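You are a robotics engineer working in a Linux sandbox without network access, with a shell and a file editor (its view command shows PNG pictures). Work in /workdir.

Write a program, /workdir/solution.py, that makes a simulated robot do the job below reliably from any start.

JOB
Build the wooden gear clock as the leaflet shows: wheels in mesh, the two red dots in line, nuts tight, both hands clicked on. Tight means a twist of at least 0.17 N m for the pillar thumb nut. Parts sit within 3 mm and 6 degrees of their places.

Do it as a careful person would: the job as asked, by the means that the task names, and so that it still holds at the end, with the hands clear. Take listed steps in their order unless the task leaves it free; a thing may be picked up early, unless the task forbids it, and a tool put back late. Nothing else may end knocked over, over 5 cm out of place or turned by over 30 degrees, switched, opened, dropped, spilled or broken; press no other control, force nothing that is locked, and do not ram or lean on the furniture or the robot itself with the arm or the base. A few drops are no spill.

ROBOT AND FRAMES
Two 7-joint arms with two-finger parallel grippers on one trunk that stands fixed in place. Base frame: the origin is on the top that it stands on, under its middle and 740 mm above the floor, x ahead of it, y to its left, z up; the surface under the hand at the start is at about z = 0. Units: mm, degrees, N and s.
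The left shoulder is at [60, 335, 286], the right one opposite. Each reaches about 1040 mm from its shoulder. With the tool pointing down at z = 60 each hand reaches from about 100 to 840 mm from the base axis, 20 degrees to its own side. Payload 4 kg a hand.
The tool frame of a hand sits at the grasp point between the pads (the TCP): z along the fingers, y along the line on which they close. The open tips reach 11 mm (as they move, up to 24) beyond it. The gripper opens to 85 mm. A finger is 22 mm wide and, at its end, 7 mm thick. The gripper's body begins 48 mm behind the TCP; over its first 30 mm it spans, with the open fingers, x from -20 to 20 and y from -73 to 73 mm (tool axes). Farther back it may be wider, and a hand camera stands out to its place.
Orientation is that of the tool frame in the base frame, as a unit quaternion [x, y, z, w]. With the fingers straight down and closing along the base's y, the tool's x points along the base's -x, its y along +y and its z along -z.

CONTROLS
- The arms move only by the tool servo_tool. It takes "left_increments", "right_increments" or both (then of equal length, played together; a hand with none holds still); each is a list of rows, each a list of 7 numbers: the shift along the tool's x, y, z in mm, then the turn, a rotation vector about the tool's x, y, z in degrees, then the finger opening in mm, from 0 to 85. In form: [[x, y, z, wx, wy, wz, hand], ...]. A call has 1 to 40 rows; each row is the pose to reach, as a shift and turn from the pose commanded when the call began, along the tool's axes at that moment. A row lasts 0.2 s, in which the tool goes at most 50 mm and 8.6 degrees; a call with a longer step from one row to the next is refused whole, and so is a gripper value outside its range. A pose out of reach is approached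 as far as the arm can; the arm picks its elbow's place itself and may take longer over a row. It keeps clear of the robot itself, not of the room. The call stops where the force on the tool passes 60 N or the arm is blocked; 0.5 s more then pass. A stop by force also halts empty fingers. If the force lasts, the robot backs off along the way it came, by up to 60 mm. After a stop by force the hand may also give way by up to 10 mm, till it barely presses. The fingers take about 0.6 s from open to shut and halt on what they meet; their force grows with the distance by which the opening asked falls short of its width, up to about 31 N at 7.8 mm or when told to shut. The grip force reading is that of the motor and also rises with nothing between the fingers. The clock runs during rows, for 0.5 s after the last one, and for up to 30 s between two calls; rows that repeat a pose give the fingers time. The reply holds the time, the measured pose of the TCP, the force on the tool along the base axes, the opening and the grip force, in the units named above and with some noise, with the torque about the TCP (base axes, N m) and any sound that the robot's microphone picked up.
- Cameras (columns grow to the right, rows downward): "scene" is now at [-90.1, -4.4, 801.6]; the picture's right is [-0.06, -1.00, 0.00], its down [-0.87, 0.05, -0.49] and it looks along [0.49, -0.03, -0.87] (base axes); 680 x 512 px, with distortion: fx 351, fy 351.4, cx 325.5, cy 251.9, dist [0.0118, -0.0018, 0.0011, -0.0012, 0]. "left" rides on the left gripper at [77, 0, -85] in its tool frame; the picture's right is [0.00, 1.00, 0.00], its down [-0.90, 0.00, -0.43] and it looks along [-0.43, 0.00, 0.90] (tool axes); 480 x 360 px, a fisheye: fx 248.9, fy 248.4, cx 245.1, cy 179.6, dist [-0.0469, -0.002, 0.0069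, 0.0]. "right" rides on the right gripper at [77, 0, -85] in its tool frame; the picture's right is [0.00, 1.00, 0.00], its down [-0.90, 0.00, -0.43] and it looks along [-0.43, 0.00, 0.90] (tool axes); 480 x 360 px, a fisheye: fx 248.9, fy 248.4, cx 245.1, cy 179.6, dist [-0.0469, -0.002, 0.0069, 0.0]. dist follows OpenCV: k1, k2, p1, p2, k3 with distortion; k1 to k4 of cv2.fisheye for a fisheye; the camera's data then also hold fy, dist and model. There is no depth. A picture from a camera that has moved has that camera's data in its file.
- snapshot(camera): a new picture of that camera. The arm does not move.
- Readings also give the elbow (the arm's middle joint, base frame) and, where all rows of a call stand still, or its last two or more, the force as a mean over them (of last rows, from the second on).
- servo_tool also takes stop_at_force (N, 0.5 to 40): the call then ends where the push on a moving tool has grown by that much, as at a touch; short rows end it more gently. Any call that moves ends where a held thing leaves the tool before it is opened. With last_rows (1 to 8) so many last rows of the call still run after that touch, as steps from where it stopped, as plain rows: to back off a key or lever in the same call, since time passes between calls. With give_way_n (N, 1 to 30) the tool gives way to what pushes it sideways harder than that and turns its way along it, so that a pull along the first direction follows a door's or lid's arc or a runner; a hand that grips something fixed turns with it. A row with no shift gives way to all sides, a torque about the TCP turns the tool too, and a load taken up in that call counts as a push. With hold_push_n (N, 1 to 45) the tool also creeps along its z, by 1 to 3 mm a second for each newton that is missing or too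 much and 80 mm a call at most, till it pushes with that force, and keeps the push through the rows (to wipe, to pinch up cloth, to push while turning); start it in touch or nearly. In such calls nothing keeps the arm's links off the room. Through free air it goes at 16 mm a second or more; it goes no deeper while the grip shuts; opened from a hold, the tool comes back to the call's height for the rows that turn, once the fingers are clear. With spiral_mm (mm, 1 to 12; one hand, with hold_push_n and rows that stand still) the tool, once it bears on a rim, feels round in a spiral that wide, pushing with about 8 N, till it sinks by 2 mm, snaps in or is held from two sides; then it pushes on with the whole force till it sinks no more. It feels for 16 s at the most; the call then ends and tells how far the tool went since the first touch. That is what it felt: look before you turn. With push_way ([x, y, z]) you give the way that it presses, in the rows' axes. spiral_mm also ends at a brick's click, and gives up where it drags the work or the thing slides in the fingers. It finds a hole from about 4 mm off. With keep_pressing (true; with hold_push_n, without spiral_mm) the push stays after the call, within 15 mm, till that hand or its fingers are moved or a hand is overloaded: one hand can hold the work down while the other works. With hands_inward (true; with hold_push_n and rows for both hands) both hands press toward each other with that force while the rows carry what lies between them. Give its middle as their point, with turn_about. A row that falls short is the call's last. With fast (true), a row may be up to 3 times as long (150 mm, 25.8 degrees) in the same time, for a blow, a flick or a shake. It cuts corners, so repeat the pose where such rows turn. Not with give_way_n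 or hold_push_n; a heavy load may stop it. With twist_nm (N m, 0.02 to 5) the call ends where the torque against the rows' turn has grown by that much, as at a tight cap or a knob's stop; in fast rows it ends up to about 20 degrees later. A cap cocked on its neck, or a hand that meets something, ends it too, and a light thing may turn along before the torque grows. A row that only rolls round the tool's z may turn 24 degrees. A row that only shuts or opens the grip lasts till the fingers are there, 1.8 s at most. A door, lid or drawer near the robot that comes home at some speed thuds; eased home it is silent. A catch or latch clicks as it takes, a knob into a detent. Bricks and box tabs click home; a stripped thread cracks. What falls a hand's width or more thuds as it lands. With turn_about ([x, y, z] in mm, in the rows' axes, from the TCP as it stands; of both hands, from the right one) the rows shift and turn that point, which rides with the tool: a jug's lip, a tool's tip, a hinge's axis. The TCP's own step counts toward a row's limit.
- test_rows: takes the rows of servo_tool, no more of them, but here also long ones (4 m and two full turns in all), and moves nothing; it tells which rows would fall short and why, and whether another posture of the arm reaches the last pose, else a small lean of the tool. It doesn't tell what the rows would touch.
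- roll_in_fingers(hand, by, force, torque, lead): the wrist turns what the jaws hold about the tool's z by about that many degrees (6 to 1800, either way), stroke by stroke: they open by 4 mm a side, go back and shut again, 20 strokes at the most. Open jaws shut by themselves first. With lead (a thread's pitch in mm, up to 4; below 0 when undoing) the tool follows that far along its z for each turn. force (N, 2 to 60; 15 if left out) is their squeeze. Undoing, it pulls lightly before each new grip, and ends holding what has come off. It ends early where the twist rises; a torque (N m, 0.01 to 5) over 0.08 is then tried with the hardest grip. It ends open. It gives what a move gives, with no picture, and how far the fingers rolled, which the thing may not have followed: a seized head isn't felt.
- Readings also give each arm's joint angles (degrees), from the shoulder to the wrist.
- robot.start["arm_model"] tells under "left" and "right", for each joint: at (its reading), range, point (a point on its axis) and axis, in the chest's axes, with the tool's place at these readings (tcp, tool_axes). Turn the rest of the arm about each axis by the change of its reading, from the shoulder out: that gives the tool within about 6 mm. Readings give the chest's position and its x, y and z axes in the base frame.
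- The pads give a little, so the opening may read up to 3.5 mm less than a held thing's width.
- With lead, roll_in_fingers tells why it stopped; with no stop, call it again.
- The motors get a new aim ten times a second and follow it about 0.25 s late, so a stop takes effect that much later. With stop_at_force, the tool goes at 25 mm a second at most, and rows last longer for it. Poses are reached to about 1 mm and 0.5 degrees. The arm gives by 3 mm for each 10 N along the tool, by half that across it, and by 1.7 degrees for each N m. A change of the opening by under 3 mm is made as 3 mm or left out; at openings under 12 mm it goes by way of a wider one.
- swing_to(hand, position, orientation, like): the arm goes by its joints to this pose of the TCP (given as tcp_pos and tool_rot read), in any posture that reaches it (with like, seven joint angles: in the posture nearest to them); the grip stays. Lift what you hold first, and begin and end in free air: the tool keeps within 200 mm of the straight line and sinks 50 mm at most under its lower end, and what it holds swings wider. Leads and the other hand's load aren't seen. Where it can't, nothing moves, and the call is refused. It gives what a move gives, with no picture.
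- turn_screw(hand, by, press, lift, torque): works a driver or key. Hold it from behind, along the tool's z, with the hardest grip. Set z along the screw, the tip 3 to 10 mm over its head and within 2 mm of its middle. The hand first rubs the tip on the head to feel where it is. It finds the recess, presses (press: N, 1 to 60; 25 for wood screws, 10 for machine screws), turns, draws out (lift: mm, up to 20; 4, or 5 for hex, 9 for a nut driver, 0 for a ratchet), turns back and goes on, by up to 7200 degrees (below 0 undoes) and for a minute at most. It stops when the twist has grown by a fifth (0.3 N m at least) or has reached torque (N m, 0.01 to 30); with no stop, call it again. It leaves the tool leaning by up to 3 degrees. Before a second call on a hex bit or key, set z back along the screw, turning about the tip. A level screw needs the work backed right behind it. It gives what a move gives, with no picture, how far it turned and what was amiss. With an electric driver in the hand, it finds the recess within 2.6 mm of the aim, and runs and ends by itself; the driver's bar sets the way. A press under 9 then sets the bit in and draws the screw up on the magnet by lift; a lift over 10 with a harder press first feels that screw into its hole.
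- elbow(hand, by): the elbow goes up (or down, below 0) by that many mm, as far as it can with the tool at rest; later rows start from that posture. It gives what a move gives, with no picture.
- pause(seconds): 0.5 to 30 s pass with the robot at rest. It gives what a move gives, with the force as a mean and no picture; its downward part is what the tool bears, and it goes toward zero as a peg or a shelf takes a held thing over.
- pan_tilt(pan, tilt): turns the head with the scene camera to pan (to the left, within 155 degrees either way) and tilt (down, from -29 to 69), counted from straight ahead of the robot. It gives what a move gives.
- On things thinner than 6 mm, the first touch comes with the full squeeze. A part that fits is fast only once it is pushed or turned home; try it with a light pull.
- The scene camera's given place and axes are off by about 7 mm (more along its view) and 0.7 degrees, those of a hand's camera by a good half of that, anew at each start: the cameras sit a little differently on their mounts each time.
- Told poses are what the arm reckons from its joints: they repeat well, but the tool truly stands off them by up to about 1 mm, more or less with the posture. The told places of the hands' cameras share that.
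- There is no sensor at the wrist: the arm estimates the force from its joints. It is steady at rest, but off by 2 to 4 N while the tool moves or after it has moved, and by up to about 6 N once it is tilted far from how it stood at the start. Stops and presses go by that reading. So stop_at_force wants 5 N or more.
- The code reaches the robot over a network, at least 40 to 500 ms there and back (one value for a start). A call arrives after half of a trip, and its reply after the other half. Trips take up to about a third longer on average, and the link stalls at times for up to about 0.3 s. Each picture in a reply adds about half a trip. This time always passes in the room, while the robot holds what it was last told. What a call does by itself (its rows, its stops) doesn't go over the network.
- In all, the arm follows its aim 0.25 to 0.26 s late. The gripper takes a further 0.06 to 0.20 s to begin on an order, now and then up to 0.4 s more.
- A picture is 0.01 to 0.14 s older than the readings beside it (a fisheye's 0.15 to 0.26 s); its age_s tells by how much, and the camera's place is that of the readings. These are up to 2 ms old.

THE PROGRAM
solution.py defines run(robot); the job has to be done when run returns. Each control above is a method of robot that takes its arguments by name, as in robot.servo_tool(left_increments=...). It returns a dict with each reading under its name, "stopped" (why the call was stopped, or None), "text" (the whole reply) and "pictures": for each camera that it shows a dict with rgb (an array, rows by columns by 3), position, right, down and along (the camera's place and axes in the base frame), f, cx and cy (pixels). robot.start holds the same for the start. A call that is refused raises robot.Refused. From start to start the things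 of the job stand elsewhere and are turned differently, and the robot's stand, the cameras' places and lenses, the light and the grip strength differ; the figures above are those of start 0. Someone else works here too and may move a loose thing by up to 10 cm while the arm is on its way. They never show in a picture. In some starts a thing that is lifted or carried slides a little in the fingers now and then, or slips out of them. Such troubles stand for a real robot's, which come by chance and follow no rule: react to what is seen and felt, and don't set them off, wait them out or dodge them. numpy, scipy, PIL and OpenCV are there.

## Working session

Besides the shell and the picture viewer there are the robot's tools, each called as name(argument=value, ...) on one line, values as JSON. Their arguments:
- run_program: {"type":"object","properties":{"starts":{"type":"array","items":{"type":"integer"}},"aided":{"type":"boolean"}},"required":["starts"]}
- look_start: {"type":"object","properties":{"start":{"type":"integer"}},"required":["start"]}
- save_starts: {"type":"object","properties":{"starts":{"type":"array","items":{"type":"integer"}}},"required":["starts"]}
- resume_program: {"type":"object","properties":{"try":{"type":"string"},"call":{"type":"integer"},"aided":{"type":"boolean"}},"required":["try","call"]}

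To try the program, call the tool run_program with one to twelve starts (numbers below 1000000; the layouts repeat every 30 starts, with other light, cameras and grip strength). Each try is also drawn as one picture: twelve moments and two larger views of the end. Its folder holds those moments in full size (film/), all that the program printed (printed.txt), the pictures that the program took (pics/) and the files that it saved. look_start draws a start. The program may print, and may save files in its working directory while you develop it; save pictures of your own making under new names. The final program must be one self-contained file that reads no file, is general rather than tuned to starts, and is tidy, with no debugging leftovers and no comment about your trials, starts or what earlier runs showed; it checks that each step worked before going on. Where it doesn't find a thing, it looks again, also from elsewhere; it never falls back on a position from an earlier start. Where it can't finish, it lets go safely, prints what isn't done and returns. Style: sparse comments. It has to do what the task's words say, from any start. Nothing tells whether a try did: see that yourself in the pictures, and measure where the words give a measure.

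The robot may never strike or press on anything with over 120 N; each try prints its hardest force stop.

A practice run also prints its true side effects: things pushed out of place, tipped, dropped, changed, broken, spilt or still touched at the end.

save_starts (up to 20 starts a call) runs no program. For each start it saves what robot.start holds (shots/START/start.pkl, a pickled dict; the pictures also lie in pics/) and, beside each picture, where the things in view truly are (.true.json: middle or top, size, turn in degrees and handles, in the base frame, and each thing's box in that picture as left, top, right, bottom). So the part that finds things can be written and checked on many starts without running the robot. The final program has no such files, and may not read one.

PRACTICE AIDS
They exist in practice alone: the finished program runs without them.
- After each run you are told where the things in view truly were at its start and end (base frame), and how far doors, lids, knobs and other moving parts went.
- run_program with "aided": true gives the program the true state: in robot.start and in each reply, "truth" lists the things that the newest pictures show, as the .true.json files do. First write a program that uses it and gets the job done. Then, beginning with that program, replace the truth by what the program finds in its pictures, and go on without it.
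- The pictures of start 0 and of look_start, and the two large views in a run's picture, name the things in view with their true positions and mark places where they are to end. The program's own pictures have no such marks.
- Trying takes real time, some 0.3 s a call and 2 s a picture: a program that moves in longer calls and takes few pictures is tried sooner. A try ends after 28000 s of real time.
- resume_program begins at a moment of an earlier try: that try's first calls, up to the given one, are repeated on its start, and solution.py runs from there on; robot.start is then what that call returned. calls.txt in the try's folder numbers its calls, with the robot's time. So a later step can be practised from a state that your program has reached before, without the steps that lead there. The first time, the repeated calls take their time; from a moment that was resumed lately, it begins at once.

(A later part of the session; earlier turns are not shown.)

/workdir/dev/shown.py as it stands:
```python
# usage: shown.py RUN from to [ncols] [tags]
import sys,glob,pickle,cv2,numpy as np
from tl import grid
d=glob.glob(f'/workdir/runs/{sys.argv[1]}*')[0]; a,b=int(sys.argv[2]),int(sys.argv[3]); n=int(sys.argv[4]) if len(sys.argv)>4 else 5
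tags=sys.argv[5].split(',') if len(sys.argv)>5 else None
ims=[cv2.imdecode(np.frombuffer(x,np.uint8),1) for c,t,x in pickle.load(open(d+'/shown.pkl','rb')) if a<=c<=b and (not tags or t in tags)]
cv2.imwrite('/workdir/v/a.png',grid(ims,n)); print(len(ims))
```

run_program(starts=[30,34], aided=true)

```text
start 30: the program ran to its end; ended at 242 s after 198 calls; force stops 0; side effects: none; picture: runs/017_start30/film.png
truly, at the start (base frame, mm): walnut back plate middle [304.0, 41.0, 35.0], turned -94.0 degrees; brass arbor pin middle [290.0, 259.0, 30.0], turned 39.0 degrees; cannon pinion middle [392.0, 240.0, 44.0], turned -91.0 degrees; minute wheel middle [282.0, 352.0, 30.0], turned -91.0 degrees; hour wheel middle [404.0, 350.0, 38.0], turned -91.0 degrees; chapter ring middle [403.0, -225.0, 23.0], turned -90.0 degrees; ring pillar middle [221.0, -156.0, 24.0], turned 38.0 degrees; ring pillar middle [248.0, -205.0, 27.0], turned -90.0 degrees; ring pillar middle [248.0, -285.0, 27.0], turned -90.0 degrees; pillar thumb nut middle [265.0, -170.0, 18.0], turned 178.0 degrees; pillar thumb nut middle [248.0, -245.0, 21.0], turned -90.0 degrees; pillar thumb nut middle [237.0, -373.0, 6.0], turned 92.0 degrees; short black pointer middle [388.0, -199.0, 23.0], turned -90.0 degrees; long black pointer middle [404.0, -251.0, 23.0], turned -90.0 degrees; gear clock leaflet middle [593.0, 130.0, 133.0], turned -88.0 degrees; chapter ring board middle [363.0, -225.0, 12.0], turned -90.0 degrees
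truly, at the end (base frame, mm): walnut back plate middle [304.0, 42.0, 35.0], turned -94.0 degrees; brass arbor pin middle [260.0, 110.0, 39.0], turned 4.0 degrees; cannon pinion middle [304.0, 43.0, 59.0], turned -95.0 degrees; minute wheel middle [282.0, 352.0, 30.0], turned -91.0 degrees; hour wheel middle [404.0, 350.0, 38.0], turned -91.0 degrees; chapter ring middle [403.0, -225.0, 23.0], turned -90.0 degrees; ring pillar middle [221.0, -156.0, 24.0], turned 38.0 degrees; ring pillar middle [248.0, -205.0, 27.0], turned -90.0 degrees; ring pillar middle [248.0, -285.0, 27.0], turned -90.0 degrees; pillar thumb nut middle [265.0, -170.0, 18.0], turned 178.0 degrees; pillar thumb nut middle [248.0, -245.0, 21.0], turned -90.0 degrees; pillar thumb nut middle [237.0, -373.0, 6.0], turned 92.0 degrees; short black pointer middle [388.0, -199.0, 23.0], turned -90.0 degrees; long black pointer middle [404.0, -251.0, 23.0], turned -90.0 degrees; wheel rack middle [343.0, 306.0, 13.0], turned -91.0 degrees; green cloth middle [232.0, 679.0, 17.0], its own corners [[191.0, 794.0, 1.0], [220.0, 702.0, 1.0], [348.0, 583.0, 1.0], [167.0, 642.0, 1.0]], 25% lying open
Stopped at arbor pin: the right hand cannot get at it.
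Not fitted: arbor pin, minute wheel, hour wheel, ring pillar, ring pillar, ring pillar, chapter ring, thumb nut, thumb nut, thumb nut, short hand, long hand.

start 34: the program ran to its end; ended at 282 s after 205 calls; force stops 0; side effects: none; picture: runs/017_start34/film.png
truly, at the start (base frame, mm): walnut back plate middle [269.0, -46.0, 35.0], turned -96.0 degrees; brass arbor pin middle [268.0, 116.0, 19.0], turned -56.0 degrees; cannon pinion middle [344.0, 141.0, 44.0], turned -90.0 degrees; minute wheel middle [231.0, 250.0, 30.0], turned -90.0 degrees; hour wheel middle [353.0, 251.0, 38.0], turned -90.0 degrees; chapter ring middle [336.0, -323.0, 23.0], turned -90.0 degrees; ring pillar middle [180.0, -224.0, 27.0], turned -90.0 degrees; ring pillar middle [181.0, -304.0, 27.0], turned -90.0 degrees; ring pillar middle [182.0, -384.0, 27.0], turned -90.0 degrees; pillar thumb nut middle [181.0, -264.0, 21.0], turned -90.0 degrees; pillar thumb nut middle [181.0, -344.0, 21.0], turned -90.0 degrees; pillar thumb nut middle [179.0, -482.0, 6.0], turned -108.0 degrees; short black pointer middle [321.0, -297.0, 23.0], turned -90.0 degrees; long black pointer middle [338.0, -349.0, 23.0], turned -90.0 degrees; gear clock leaflet middle [568.0, -62.0, 133.0], turned -92.0 degrees; chapter ring board middle [296.0, -323.0, 12.0], turned -90.0 degrees
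truly, at the end (base frame, mm): walnut back plate middle [269.0, -46.0, 35.0], turned -96.0 degrees; brass arbor pin middle [231.0, 1.0, 41.0], turned 173.0 degrees; cannon pinion middle [269.0, -46.0, 59.0], turned -90.0 degrees; minute wheel middle [231.0, 250.0, 30.0], turned -90.0 degrees; hour wheel middle [353.0, 251.0, 38.0], turned -90.0 degrees; chapter ring middle [336.0, -323.0, 23.0], turned -90.0 degrees; ring pillar middle [180.0, -224.0, 27.0], turned -90.0 degrees; ring pillar middle [181.0, -304.0, 27.0], turned -90.0 degrees; ring pillar middle [182.0, -384.0, 27.0], turned -90.0 degrees; pillar thumb nut middle [181.0, -264.0, 21.0], turned -90.0 degrees; pillar thumb nut middle [181.0, -344.0, 21.0], turned -90.0 degrees; pillar thumb nut middle [179.0, -482.0, 6.0], turned -108.0 degrees; short black pointer middle [321.0, -297.0, 23.0], turned -90.0 degrees; long black pointer middle [338.0, -349.0, 23.0], turned -90.0 degrees; chapter ring board middle [296.0, -323.0, 12.0], turned -90.0 degrees; green cloth middle [182.0, 579.0, 17.0], its own corners [[141.0, 694.0, 1.0], [170.0, 602.0, 1.0], [298.0, 483.0, 1.0], [117.0, 542.0, 1.0]], 25% lying open
Stopped at dev stop.
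Not fitted: minute wheel, hour wheel, ring pillar, ring pillar, ring pillar, chapter ring, thumb nut, thumb nut, thumb nut, short hand, long hand.
```

```bash
cd /workdir/runs; cut -c1-230 017_start30/log.txt; cd ../dev; python3 shown.py 017_start30 0 999 6
```

```text
24 20s pads 0.92 [1.37 -0.63 -5.23 -0.09 0.48 -0.22]
24 20s plate? [[[304.5 41.0 0.05] -3.83 0.78] [[407.6 -232.4 -16.3] -108.9 0.39]]
40 41s calibrated left [1.50 -0.17 -4.75 0.46 0.18 -0.75] [306.3 39.1 -0.68] -3.32 0.33 [0.78 0.77 0.77 0.81 0.70 0.70] ERR[2.10 -1.70 -0.70] T0 S0.7
62 63s pads 0.90 [-0.34 -0.77 -5.89 0.04 0.18 -0.34]
62 63s plate? [[[304.0 41.3 0.17] -3.57 0.78] [[408.1 -217.4 -0.43] 13.8 0.27]]
78 87s calibrated right [-0.37 -0.98 -6.02 -0.06 0.18 -0.22] [304.2 41.4 0.53] -3.69 0.25 [0.79 0.81 0.81 0.82 0.74 0.78] ERR[0.10 0.50 0.50] T0 S0.3
78 87s    stock chapter ring [402.9 -224.9 23.5] 0.34 0.97 ERR[-0.10 0.10 0.50] T0 S0.1
78 87s    stock thumb nut [247.9 -245.5 20.4] 2.11 0.82 ERR[-0.10 -0.50 -0.60] T0
78 87s    stock thumb nut [265.0 -170.2 18.3] 1.42 0.78 ERR[-0.00 -0.20 0.30] T0
78 87s    stock thumb nut [268.8 -172.0 26.4] 2.32 0.78 ERR[3.80 -2.00 8.40] T0
78 87s    stock ring pillar [248.0 -205.6 26.6] 1.02 0.74 ERR[-0.00 -0.60 -0.40] T0
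78 87s    stock minute wheel [284.1 349.0 28.1] 0.98 0.73 ERR[2.10 -3.00 -1.90] T0 S-2.8
78 87s    stock ring pillar [248.1 -285.8 26.4] 1.87 0.72 ERR[0.10 -0.80 -0.60] T0
78 87s    stock ring pillar [221.1 -156.1 24.8] 1.58 0.66 ERR[0.10 -0.10 0.80] T0
78 87s    stock arbor pin [292.2 256.7 27.6] 3.22 0.66 ERR[2.20 -2.30 -2.40] T0
78 87s    stock hour wheel [406.4 347.8 36.6] 0.82 0.61 ERR[2.40 -2.20 -1.40] T0 S-9.8
78 87s    stock short hand [369.4 -197.7 21.2] 3.41 0.53 ERR[6.90 0.60 -1.30] T0 S-1.5
78 87s    stock long hand [371.2 -250.4 23.9] 0.79 0.53 ERR[9.20 0.30 1.40] T0 S-0.4
78 87s    stock cannon pinion [394.0 238.2 43.2] 0.54 0.37 ERR[2.00 -1.80 -0.80] T0 S17.0
78 87s    spare chapter ring [406.6 -226.6 23.0] 1.04 0.96 ERR[3.60 -1.60 0.00] T0 S0.3
78 87s    spare thumb nut [237.4 -373.6 6.04] 1.62 0.78 ERR[0.40 -0.60 0.00] T0
78 87s    spare short hand [382.2 -204.6 0.12] 1.51 0.51 ERR[19.7 -6.40 -22.4] T0 S-1.9
78 87s    spare short hand [368.9 -255.0 11.8] 2.24 0.36 ERR[6.40 -56.8 -12.1] T0 S-1.9
78 87s    spare long hand [375.1 -200.0 15.6] 2.84 0.30 ERR[10.9 64.5 -9.10] T0 S18.8
78 87s    spare long hand [248.1 -245.9 28.8] 2.58 0.28 ERR[-169.5 44.8 6.40] T0 S109.0
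78 87s    spare chapter ring [404.2 -250.9 23.2] 1.96 0.26 ERR[1.20 -25.9 0.20] T0 S15.6
78 87s    spare ring pillar [251.3 -269.9 44.4] 0.51 0.25 ERR[3.30 15.1 17.4] T0
78 87s    spare long hand [374.1 -201.0 28.3] 2.63 0.25 ERR[-34.5 8.30 3.60] T0 S-96.3
78 87s    spare thumb nut [291.3 262.0 5.43] 0.77 0.25 ERR[26.3 432.0 -12.6] T0
78 87s == step 0 cannon pinion real 193
88 129s    leaning 1.36 0.56 0.53
88 129s inspected left cannon pinion [392.8 238.5 17.6] 0.00 50.5 0.53 ERR[0.80 -1.50 -0.40] T0 S15.5
89 129s grip left 40 0.30 [392.8 238.5 65.6] 82.5 0
92 132s hover [-0.20 0.34 0.07] 0.52 ERR[0.60 -1.20 -0.40] T0 S15.6
94 135s closed 14.7 [0.54 -0.21 0.05] [0.00 -0.80 1.80]
100 140s in hand [-0.28 0.00 48.0] [-0.47 -0.52 0.01] [-0.04 0.77 -1.39] 0.47 | slid [4.17 -0.40 -0.15] [-0.19 6.62 -1.75] 0.50 ERR[0.70 -0.40 0.00] T0 S16.2
100 140s plate [2.11 -1.43 0.00] 0.21 0.79 ERR[2.30 -1.10 -0.70] T0 S0.5
100 140s    near [-0.33 0.11 0.00] 0.55
104 144s in hand [-0.75 -0.52 48.0] [1.18 0.15 0.04] [-0.15 1.08 2.41] 0.48 | slid [-0.14 0.30 5.98] [-0.09 8.11 1.90] 0.43 ERR[0.10 -1.10 -0.70] T1 S-4.2
104 144s plate [-0.24 -0.28 0.00] 0.34 0.75 ERR[1.70 -1.20 -0.70] T0 S0.9
104 144s    near [-0.51 0.08 0.00] 0.43
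106 146s lowered 66.3 [-0.29 -0.54 33.3] [0.40 0.20 0.10] True
112 150s in hand [0.43 -0.36 48.0] [0.19 -0.08 0.09] [0.14 0.61 -1.55] 0.47 | slid [4.12 -0.12 0.09] [0.13 5.84 -0.97] 0.49 ERR[0.30 -1.90 -0.50] T2 S17.3
112 150s plate [0.30 -0.46 0.00] 0.06 0.80 ERR[2.30 -1.40 -0.70] T0 S0.6
112 150s    near [-0.48 0.23 0.00] 0.55
116 153s in hand [0.62 -0.45 48.1] [0.49 0.12 0.02] [0.02 0.79 -0.86] 0.48 | slid [4.07 0.07 -0.87] [0.07 4.18 0.17] 0.49 ERR[0.80 -1.90 -0.30] T2 S16.4
116 153s plate [-0.16 0.02 0.00] 0.32 0.75 ERR[1.60 -1.20 -0.70] T0 S0.9
116 153s    near [-0.23 0.17 0.00] 0.58
118 156s lowered 67.1 [0.75 -0.20 34.1] [1.10 -0.60 2.50] True
121 159s lowered 67.5 [0.35 1.40 34.5] [-1.20 -0.90 1.00] True
124 164s lowered 51.3 [-1.47 -0.12 18.3] [1.40 -0.30 2.00] True
127 167s lowered 52.0 [-1.14 0.35 19.0] [0.20 -0.60 1.30] True
130 171s lowered 48.0 [-1.33 0.15 15.0] [0.30 -0.40 1.30] True
133 174s lowered 49.5 [-1.34 0.36 16.5] [0.20 -0.90 0.10] True
136 176s lowered 50.6 [-1.10 0.36 17.6] [1.30 0.40 0.40] True
142 181s plate [0.11 1.34 0.00] 0.27 0.72 ERR[1.90 -0.80 -0.70] T0 S0.9
142 181s seated? [-0.76 0.01 0.72] 13.7 0.51 ERR[1.10 -1.80 0.00] T0 S15.6
142 181s DONE cannon pinion
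142 181s == step 1 arbor pin real 302
150 187s    leaning 4.63 0.64 0.62
150 187s inspected left arbor pin [291.9 258.0 9.71] 0.00 0.00 0.62 ERR[1.90 -1.00 -2.50] T0
151 187s grip left 40 12.4 [291.9 258.2 48.0] 82.5 8
154 190s hover [-0.69 1.74 0.02] 0.54 ERR[1.20 0.80 -2.50] T0
156 193s closed 10.1 [-0.68 -0.22 -0.30] [0.60 0.40 2.10]
162 198s in hand [5.05 0.00 37.6] [-0.22 -0.53 0.01] [-0.08 0.01 0.41] 0.35 | slid [-0.98 -0.41 9.19] [0.02 9.92 -0.11] 0.48 ERR[0.40 0.20 -2.80] T0
162 198s plate [0.61 0.58 0.00] -0.26 0.74 ERR[2.50 -0.30 -0.70] T0 S0.6
162 198s    near [-0.07 -0.15 0.00] 0.63
166 202s in hand [4.07 -0.41 46.8] [-1.05 -0.47 -0.04] [0.11 0.09 -1.24] 0.48 | slid [-4.62 -0.41 7.95] [0.13 5.52 -2.04] 0.48 ERR[1.20 8.80 -10.6] T10
166 202s plate [-1.24 0.92 0.00] -0.42 0.55 ERR[1.20 0.50 -0.70] T0 S0.2
166 202s    near [0.25 -0.11 0.00] 0.53
168 206s lowered 22.1 [0.48 0.37 -0.86] [-0.30 -1.20 1.90] True
174 211s plate [-0.16 -0.29 0.00] 0.33 0.72 ERR[2.30 -0.70 -0.70] T0 S0.9
174 211s seated? [0.01 -0.00 -2.08] 0.00 0.07 ERR[6.20 -24.1 -1.00] T99
174 211s TROUBLE arbor pin it has not stayed on its seat
182 217s    stock chapter ring [402.9 -224.9 23.5] 0.34 0.97 ERR[-0.10 0.10 0.50] T0 S0.1
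182 217s    stock thumb nut [247.9 -245.5 20.4] 2.11 0.82 ERR[-0.10 -0.50 -0.60] T0
182 217s    stock thumb nut [265.0 -170.2 18.3] 1.42 0.78 ERR[-0.00 -0.20 0.30] T0
182 217s    stock thumb nut [268.8 -172.0 26.4] 2.32 0.78 ERR[3.80 -2.00 8.40] T0
182 217s    stock ring pillar [248.0 -205.6 26.6] 1.02 0.74 ERR[-0.00 -0.60 -0.40] T0
182 217s    stock minute wheel [284.1 349.0 28.1] 0.98 0.73 ERR[2.10 -3.00 -1.90] T0 S-2.8
182 217s    stock ring pillar [248.1 -285.8 26.4] 1.87 0.72 ERR[0.10 -0.80 -0.60] T0
182 217s    stock ring pillar [221.1 -156.1 24.8] 1.58 0.66 ERR[0.10 -0.10 0.80] T0
182 217s    stock hour wheel [406.4 347.8 36.6] 0.82 0.61 ERR[2.40 -2.20 -1.40] T0 S-9.8
182 217s    stock short hand [369.4 -197.7 21.2] 3.41 0.53 ERR[6.90 0.60 -1.30] T0 S-1.5
182 217s    stock long hand [371.2 -250.4 23.9] 0.79 0.53 ERR[9.20 0.30 1.40] T0 S-0.4
182 217s    stock arbor pin [263.0 108.2 40.3] 86.8 0.41 ERR[3.00 -1.80 1.30] T99
192 234s inspected right arbor pin [264.0 92.7 41.5] 101.1 -80.4 0.62 ERR[-0.50 -0.40 -0.90] T99
194 236s TROUBLE arbor pin the right hand cannot get at it
24
```

View /workdir/v/a.png

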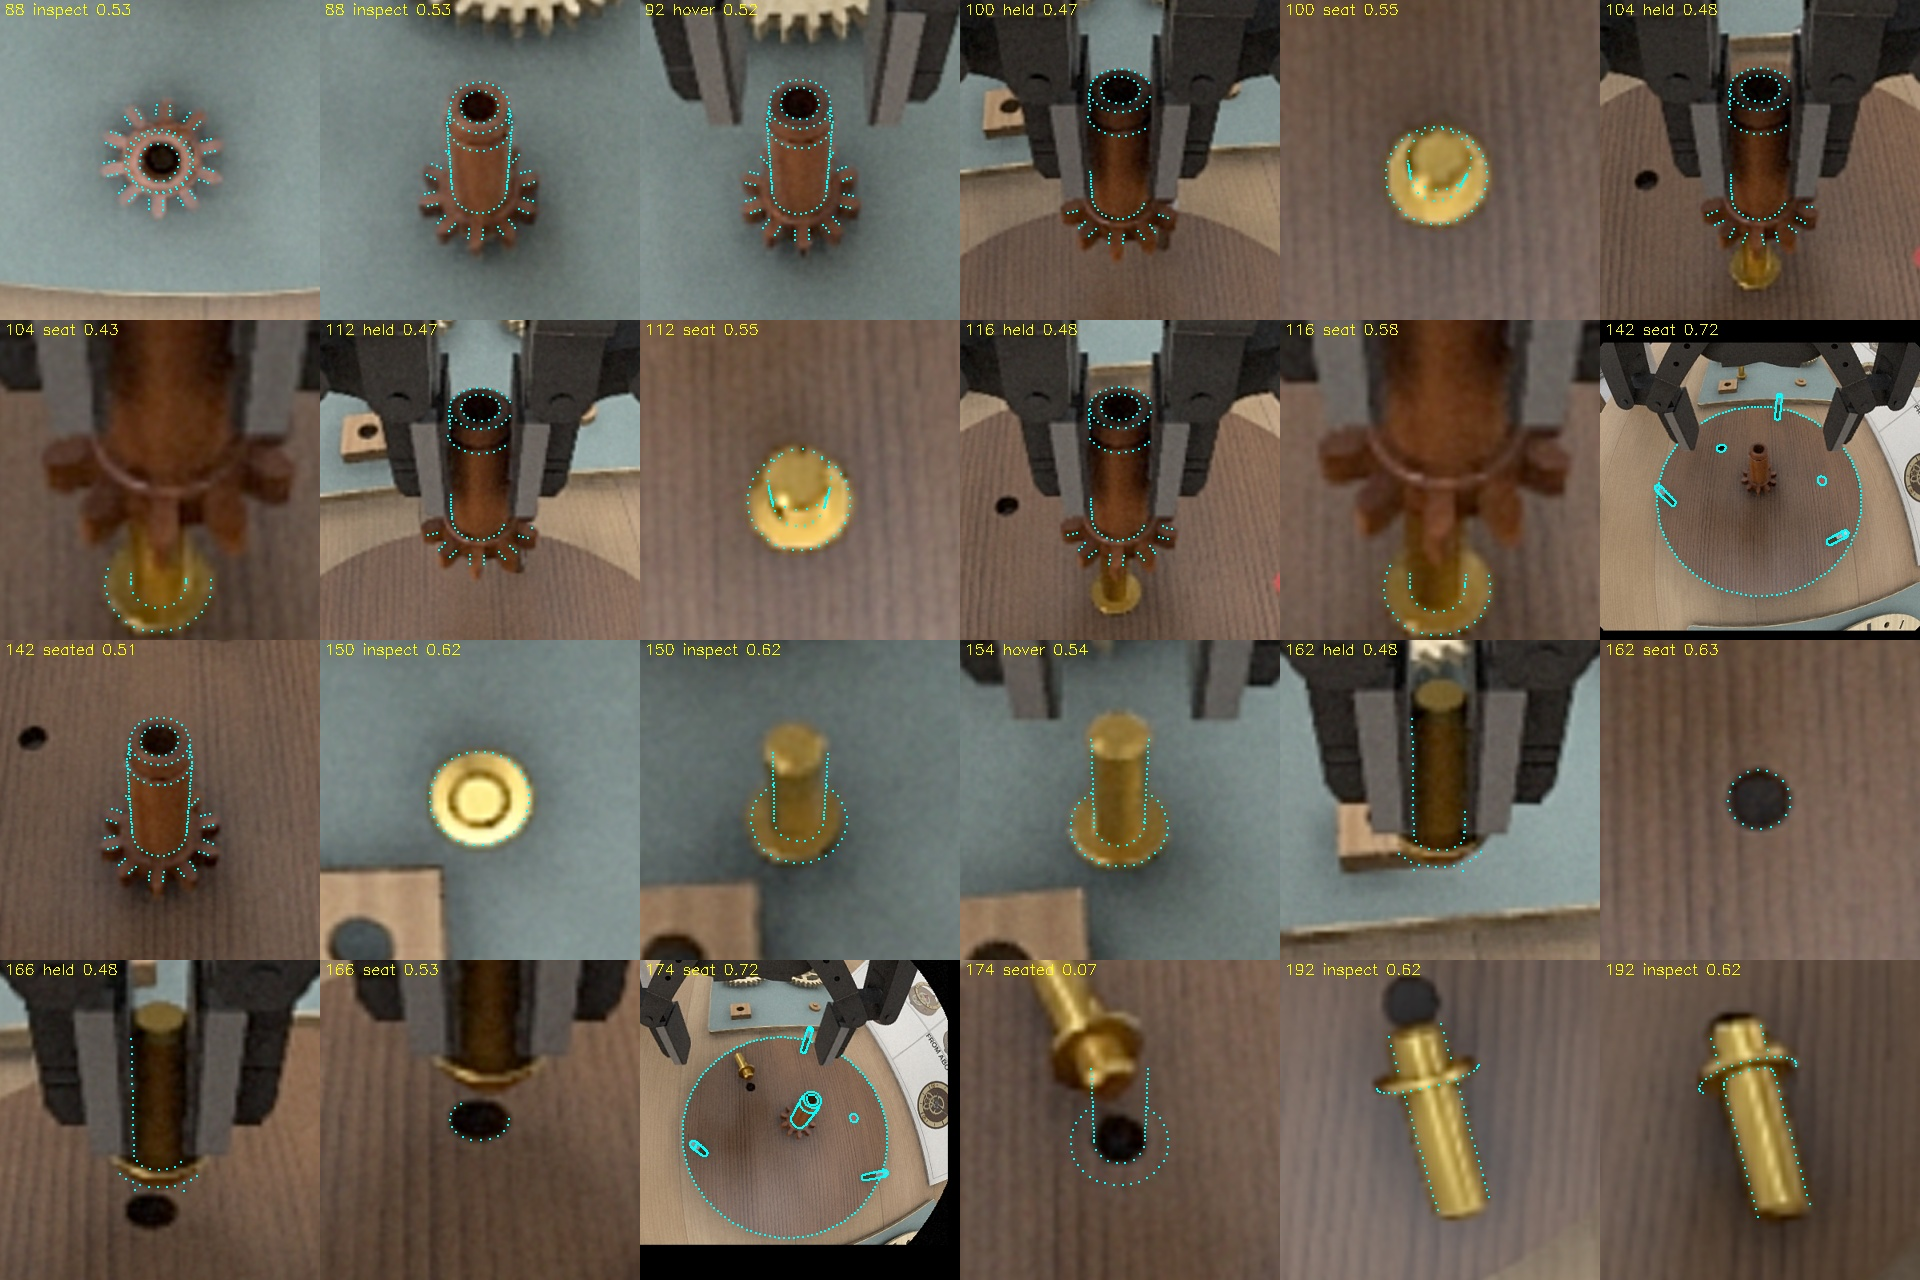

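```bash
cd /workdir/runs; cut -c1-230 017_start34/log.txt | grep -v spare; cd ../dev; python3 shown.py 017_start34 0 999 6
```

```text
24 32s pads 0.90 [-1.72 1.96 9.58 -0.52 -0.05 0.22]
24 32s plate? [[[269.5 -45.5 -0.44] -5.84 0.75] [[287.2 191.4 -3.52] -6.74 0.11]]
40 56s calibrated left [-1.86 2.09 9.32 -0.48 0.26 0.38] [267.9 -45.6 -0.15] -5.90 0.23 [0.80 0.75 0.82 0.73 0.69 0.76] ERR[-1.00 0.30 -0.20] T0 S0.1
62 74s pads 0.93 [-0.79 0.63 5.94 -0.30 -0.21 -0.10]
62 74s plate? [[[268.7 -47.0 -0.10] -5.91 0.77] [[343.5 -323.2 -2.30] 129.8 0.26]]
78 99s calibrated right [-0.63 0.78 5.88 -0.15 -0.15 -0.04] [269.2 -46.1 -0.14] -5.94 0.20 [0.80 0.78 0.81 0.79 0.74 0.77] ERR[0.20 -0.00 -0.10] T0 S0.1
78 99s    stock chapter ring [335.9 -322.7 23.1] 0.09 0.97 ERR[-0.10 0.30 0.10] T0 S0.3
78 99s    stock thumb nut [181.5 -343.8 20.9] 1.10 0.79 ERR[0.50 0.20 -0.10] T0
78 99s    stock thumb nut [180.7 -264.1 20.7] 0.43 0.79 ERR[-0.30 -0.10 -0.30] T0
78 99s    stock ring pillar [181.4 -383.9 26.8] 0.99 0.76 ERR[-0.60 0.10 -0.20] T0
78 99s    stock ring pillar [180.5 -224.1 27.0] 0.89 0.75 ERR[0.50 -0.10 -0.00] T0
78 99s    stock minute wheel [230.0 249.7 30.5] 0.49 0.75 ERR[-1.00 -0.30 0.50] T0 S-2.6
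78 99s    stock ring pillar [180.8 -304.0 26.9] 1.64 0.74 ERR[-0.20 -0.00 -0.10] T0
78 99s    stock thumb nut [179.2 -481.6 5.86] 0.50 0.72 ERR[0.20 0.40 -0.10] T0
78 99s    stock hour wheel [351.9 250.5 36.8] 0.34 0.68 ERR[-1.10 -0.50 -1.20] T0 S-9.7
78 99s    stock long hand [304.5 -348.4 20.5] 4.96 0.55 ERR[8.50 0.90 -1.10] T0 S0.5
78 99s    stock short hand [305.2 -296.2 22.9] 2.21 0.50 ERR[9.70 0.90 -0.10] T0 S0.3
78 99s    stock cannon pinion [342.7 140.9 43.1] 0.60 0.42 ERR[-1.30 -0.10 -0.90] T0 S16.1
78 99s    stock arbor pin [255.4 119.9 7.62] 101.0 0.31 ERR[-12.6 3.90 -11.4] T99
78 99s == step 0 cannon pinion real 225
88 142s    leaning 0.59 0.58 0.59
88 142s inspected left cannon pinion [343.2 140.8 17.2] 0.00 15.3 0.59 ERR[-0.80 -0.20 -0.80] T0 S15.3
89 142s grip left 40 0.00 [343.2 140.8 65.2] 90.0 0
92 145s hover [0.20 0.27 0.11] 0.62 ERR[-0.60 0.10 -0.70] T0 S15.0
94 149s closed 14.8 [0.26 0.18 -0.20] [-1.10 1.30 0.80]
100 154s in hand [0.32 0.00 47.7] [0.14 -0.04 -0.12] [-0.04 0.33 -1.38] 0.51 | slid [0.36 -0.05 -0.47] [-0.04 0.18 -1.36] 0.50 ERR[0.60 0.40 -1.20] T0 S14.2
100 154s plate [-1.01 0.39 0.00] -0.11 0.87 ERR[-0.80 0.30 -0.10] T0 S-0.1
100 154s    near [0.42 -0.14 0.00] 0.72
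104 157s in hand [0.46 -0.04 47.5] [-0.31 -0.06 -0.14] [0.18 -0.14 -1.98] 0.49 | slid [-0.02 -0.01 -0.70] [0.11 -0.45 -2.04] 0.48 ERR[-0.30 0.60 -0.50] T1 S14.2
104 157s plate [-0.45 0.65 0.00] 0.11 0.80 ERR[-0.80 0.80 -0.10] T0 S0.1
104 157s    near [0.46 -0.14 0.00] 0.50
106 165s lowered 32.7 [0.28 0.30 -0.25] [-1.60 1.20 3.60] False
112 171s plate [-0.31 0.32 0.00] 0.03 0.76 ERR[-0.60 0.40 -0.10] T0 S-0.0
112 171s seated? [0.41 -0.06 -0.03] 20.9 0.55 ERR[-0.20 0.40 -0.20] T0 S14.8
112 171s DONE cannon pinion
112 171s == step 1 arbor pin real 298
120 177s inspected left arbor pin [247.5 116.6 20.3] 106.9 -179.8 0.33 ERR[-3.50 1.00 -3.90] T99
130 187s    stock chapter ring [335.9 -322.7 23.1] 0.09 0.97 ERR[-0.10 0.30 0.10] T0 S0.3
130 187s    stock thumb nut [181.5 -343.8 20.9] 1.10 0.79 ERR[0.50 0.20 -0.10] T0
130 187s    stock thumb nut [180.7 -264.1 20.7] 0.43 0.79 ERR[-0.30 -0.10 -0.30] T0
130 187s    stock ring pillar [181.4 -383.9 26.8] 0.99 0.76 ERR[-0.60 0.10 -0.20] T0
130 187s    stock ring pillar [180.5 -224.1 27.0] 0.89 0.75 ERR[0.50 -0.10 -0.00] T0
130 187s    stock minute wheel [230.0 249.7 30.5] 0.49 0.75 ERR[-1.00 -0.30 0.50] T0 S-2.6
130 187s    stock ring pillar [180.8 -304.0 26.9] 1.64 0.74 ERR[-0.20 -0.00 -0.10] T0
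130 187s    stock thumb nut [179.2 -481.6 5.86] 0.50 0.72 ERR[-1.80 -137.6 -15.1] T0
130 187s    stock hour wheel [351.9 250.5 36.8] 0.34 0.68 ERR[-1.10 -0.50 -1.20] T0 S-9.7
130 187s    stock long hand [304.5 -348.4 20.5] 4.96 0.55 ERR[8.50 0.90 -1.10] T0 S0.5
130 187s    stock short hand [305.2 -296.2 22.9] 2.21 0.50 ERR[9.70 0.90 -0.10] T0 S0.3
146 202s    stock chapter ring [335.9 -322.7 23.1] 0.09 0.97 ERR[-0.10 0.30 0.10] T0 S0.3
146 202s    stock thumb nut [181.5 -343.8 20.9] 1.10 0.79 ERR[0.50 0.20 -0.10] T0
146 202s    stock thumb nut [180.7 -264.1 20.7] 0.43 0.79 ERR[-0.30 -0.10 -0.30] T0
146 202s    stock ring pillar [181.4 -383.9 26.8] 0.99 0.76 ERR[-0.60 0.10 -0.20] T0
146 202s    stock ring pillar [180.5 -224.1 27.0] 0.89 0.75 ERR[0.50 -0.10 -0.00] T0
146 202s    stock minute wheel [230.0 249.7 30.5] 0.49 0.75 ERR[-1.00 -0.30 0.50] T0 S-2.6
146 202s    stock ring pillar [180.8 -304.0 26.9] 1.64 0.74 ERR[-0.20 -0.00 -0.10] T0
146 202s    stock thumb nut [179.2 -481.6 5.86] 0.50 0.72 ERR[0.20 0.40 -0.10] T0
146 202s    stock hour wheel [351.9 250.5 36.8] 0.34 0.68 ERR[-1.10 -0.50 -1.20] T0 S-9.7
146 202s    stock long hand [304.5 -348.4 20.5] 4.96 0.55 ERR[8.50 0.90 -1.10] T0 S0.5
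146 202s    stock short hand [305.2 -296.2 22.9] 2.21 0.50 ERR[9.70 0.90 -0.10] T0 S0.3
164 221s    stock chapter ring [335.9 -322.7 23.1] 0.09 0.97 ERR[-0.10 0.30 0.10] T0 S0.3
164 221s    stock thumb nut [181.5 -343.8 20.9] 1.10 0.79 ERR[0.50 0.20 -0.10] T0
164 221s    stock thumb nut [180.7 -264.1 20.7] 0.43 0.79 ERR[-0.30 -0.10 -0.30] T0
164 221s    stock ring pillar [181.4 -383.9 26.8] 0.99 0.76 ERR[-0.60 0.10 -0.20] T0
164 221s    stock ring pillar [180.5 -224.1 27.0] 0.89 0.75 ERR[0.50 -0.10 -0.00] T0
164 221s    stock minute wheel [230.0 249.7 30.5] 0.49 0.75 ERR[-1.00 -0.30 0.50] T0 S-2.6
164 221s    stock ring pillar [180.8 -304.0 26.9] 1.64 0.74 ERR[-0.20 -0.00 -0.10] T0
164 221s    stock thumb nut [179.2 -481.6 5.86] 0.50 0.72 ERR[0.20 0.40 -0.10] T0
164 221s    stock hour wheel [351.9 250.5 36.8] 0.34 0.68 ERR[-1.10 -0.50 -1.20] T0 S-9.7
164 221s    stock long hand [304.5 -348.4 20.5] 4.96 0.55 ERR[8.50 0.90 -1.10] T0 S0.5
164 221s    stock short hand [305.2 -296.2 22.9] 2.21 0.50 ERR[9.70 0.90 -0.10] T0 S0.3
164 221s    stock arbor pin [267.4 117.1 15.8] 105.9 0.29 ERR[-0.60 1.10 -3.20] T99
174 242s inspected right arbor pin [250.9 116.7 20.5] 99.7 -179.5 0.56 ERR[0.30 -0.50 -1.50] T99
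175 242s grip right 7 75.3 [289.8 114.2 36.2] -3.67 -45
178 247s hover [-0.46 -0.33 0.04] 0.47 ERR[-0.10 -0.80 -1.40] T99
180 251s closed 9.50 [-0.37 0.17 0.40] [-2.10 -1.50 1.50]
183 252s    ~  body; short by 11.0 mm and 6.0 degrees; no clear posture reaches the last pose from here; it does with the tool turned by [-9.0, 1.0, -12.0] degrees about the base axes)
188 258s in hand [16.0 0.00 38.7] [0.10 0.16 -0.14] [-0.01 0.39 0.42] 0.51 | slid [0.39 0.03 1.20] [-0.04 7.23 0.69] 0.49 ERR[1.30 -0.80 0.40] T1
188 258s plate [0.84 -0.50 0.00] -0.01 0.70 ERR[0.20 -0.10 -0.10] T0 S-0.0
188 258s    near [0.00 0.00 0.00] 0.00
192 262s in hand [16.1 0.16 38.5] [0.15 0.22 -0.09] [-0.01 0.29 0.39] 0.53 | slid [-0.46 0.03 2.37] [0.01 5.86 -0.24] 0.58 ERR[1.80 -0.40 -0.20] T1
192 262s plate [0.13 0.05 0.00] 0.09 0.72 ERR[0.30 -0.00 -0.10] T0 S0.1
192 262s    near [0.59 -0.13 0.00] 0.51
194 266s lowered 23.4 [1.17 -0.02 0.42] [-0.10 0.00 2.50] True
200 273s plate [-0.09 -0.20 0.00] 0.01 0.74 ERR[0.10 -0.30 -0.10] T0 S-0.0
200 273s seated? [0.00 0.09 -0.70] -0.00 0.58 ERR[0.40 -0.50 -1.10] T0
200 273s DONE arbor pin
200 273s == step 2 minute wheel real 410
20
```

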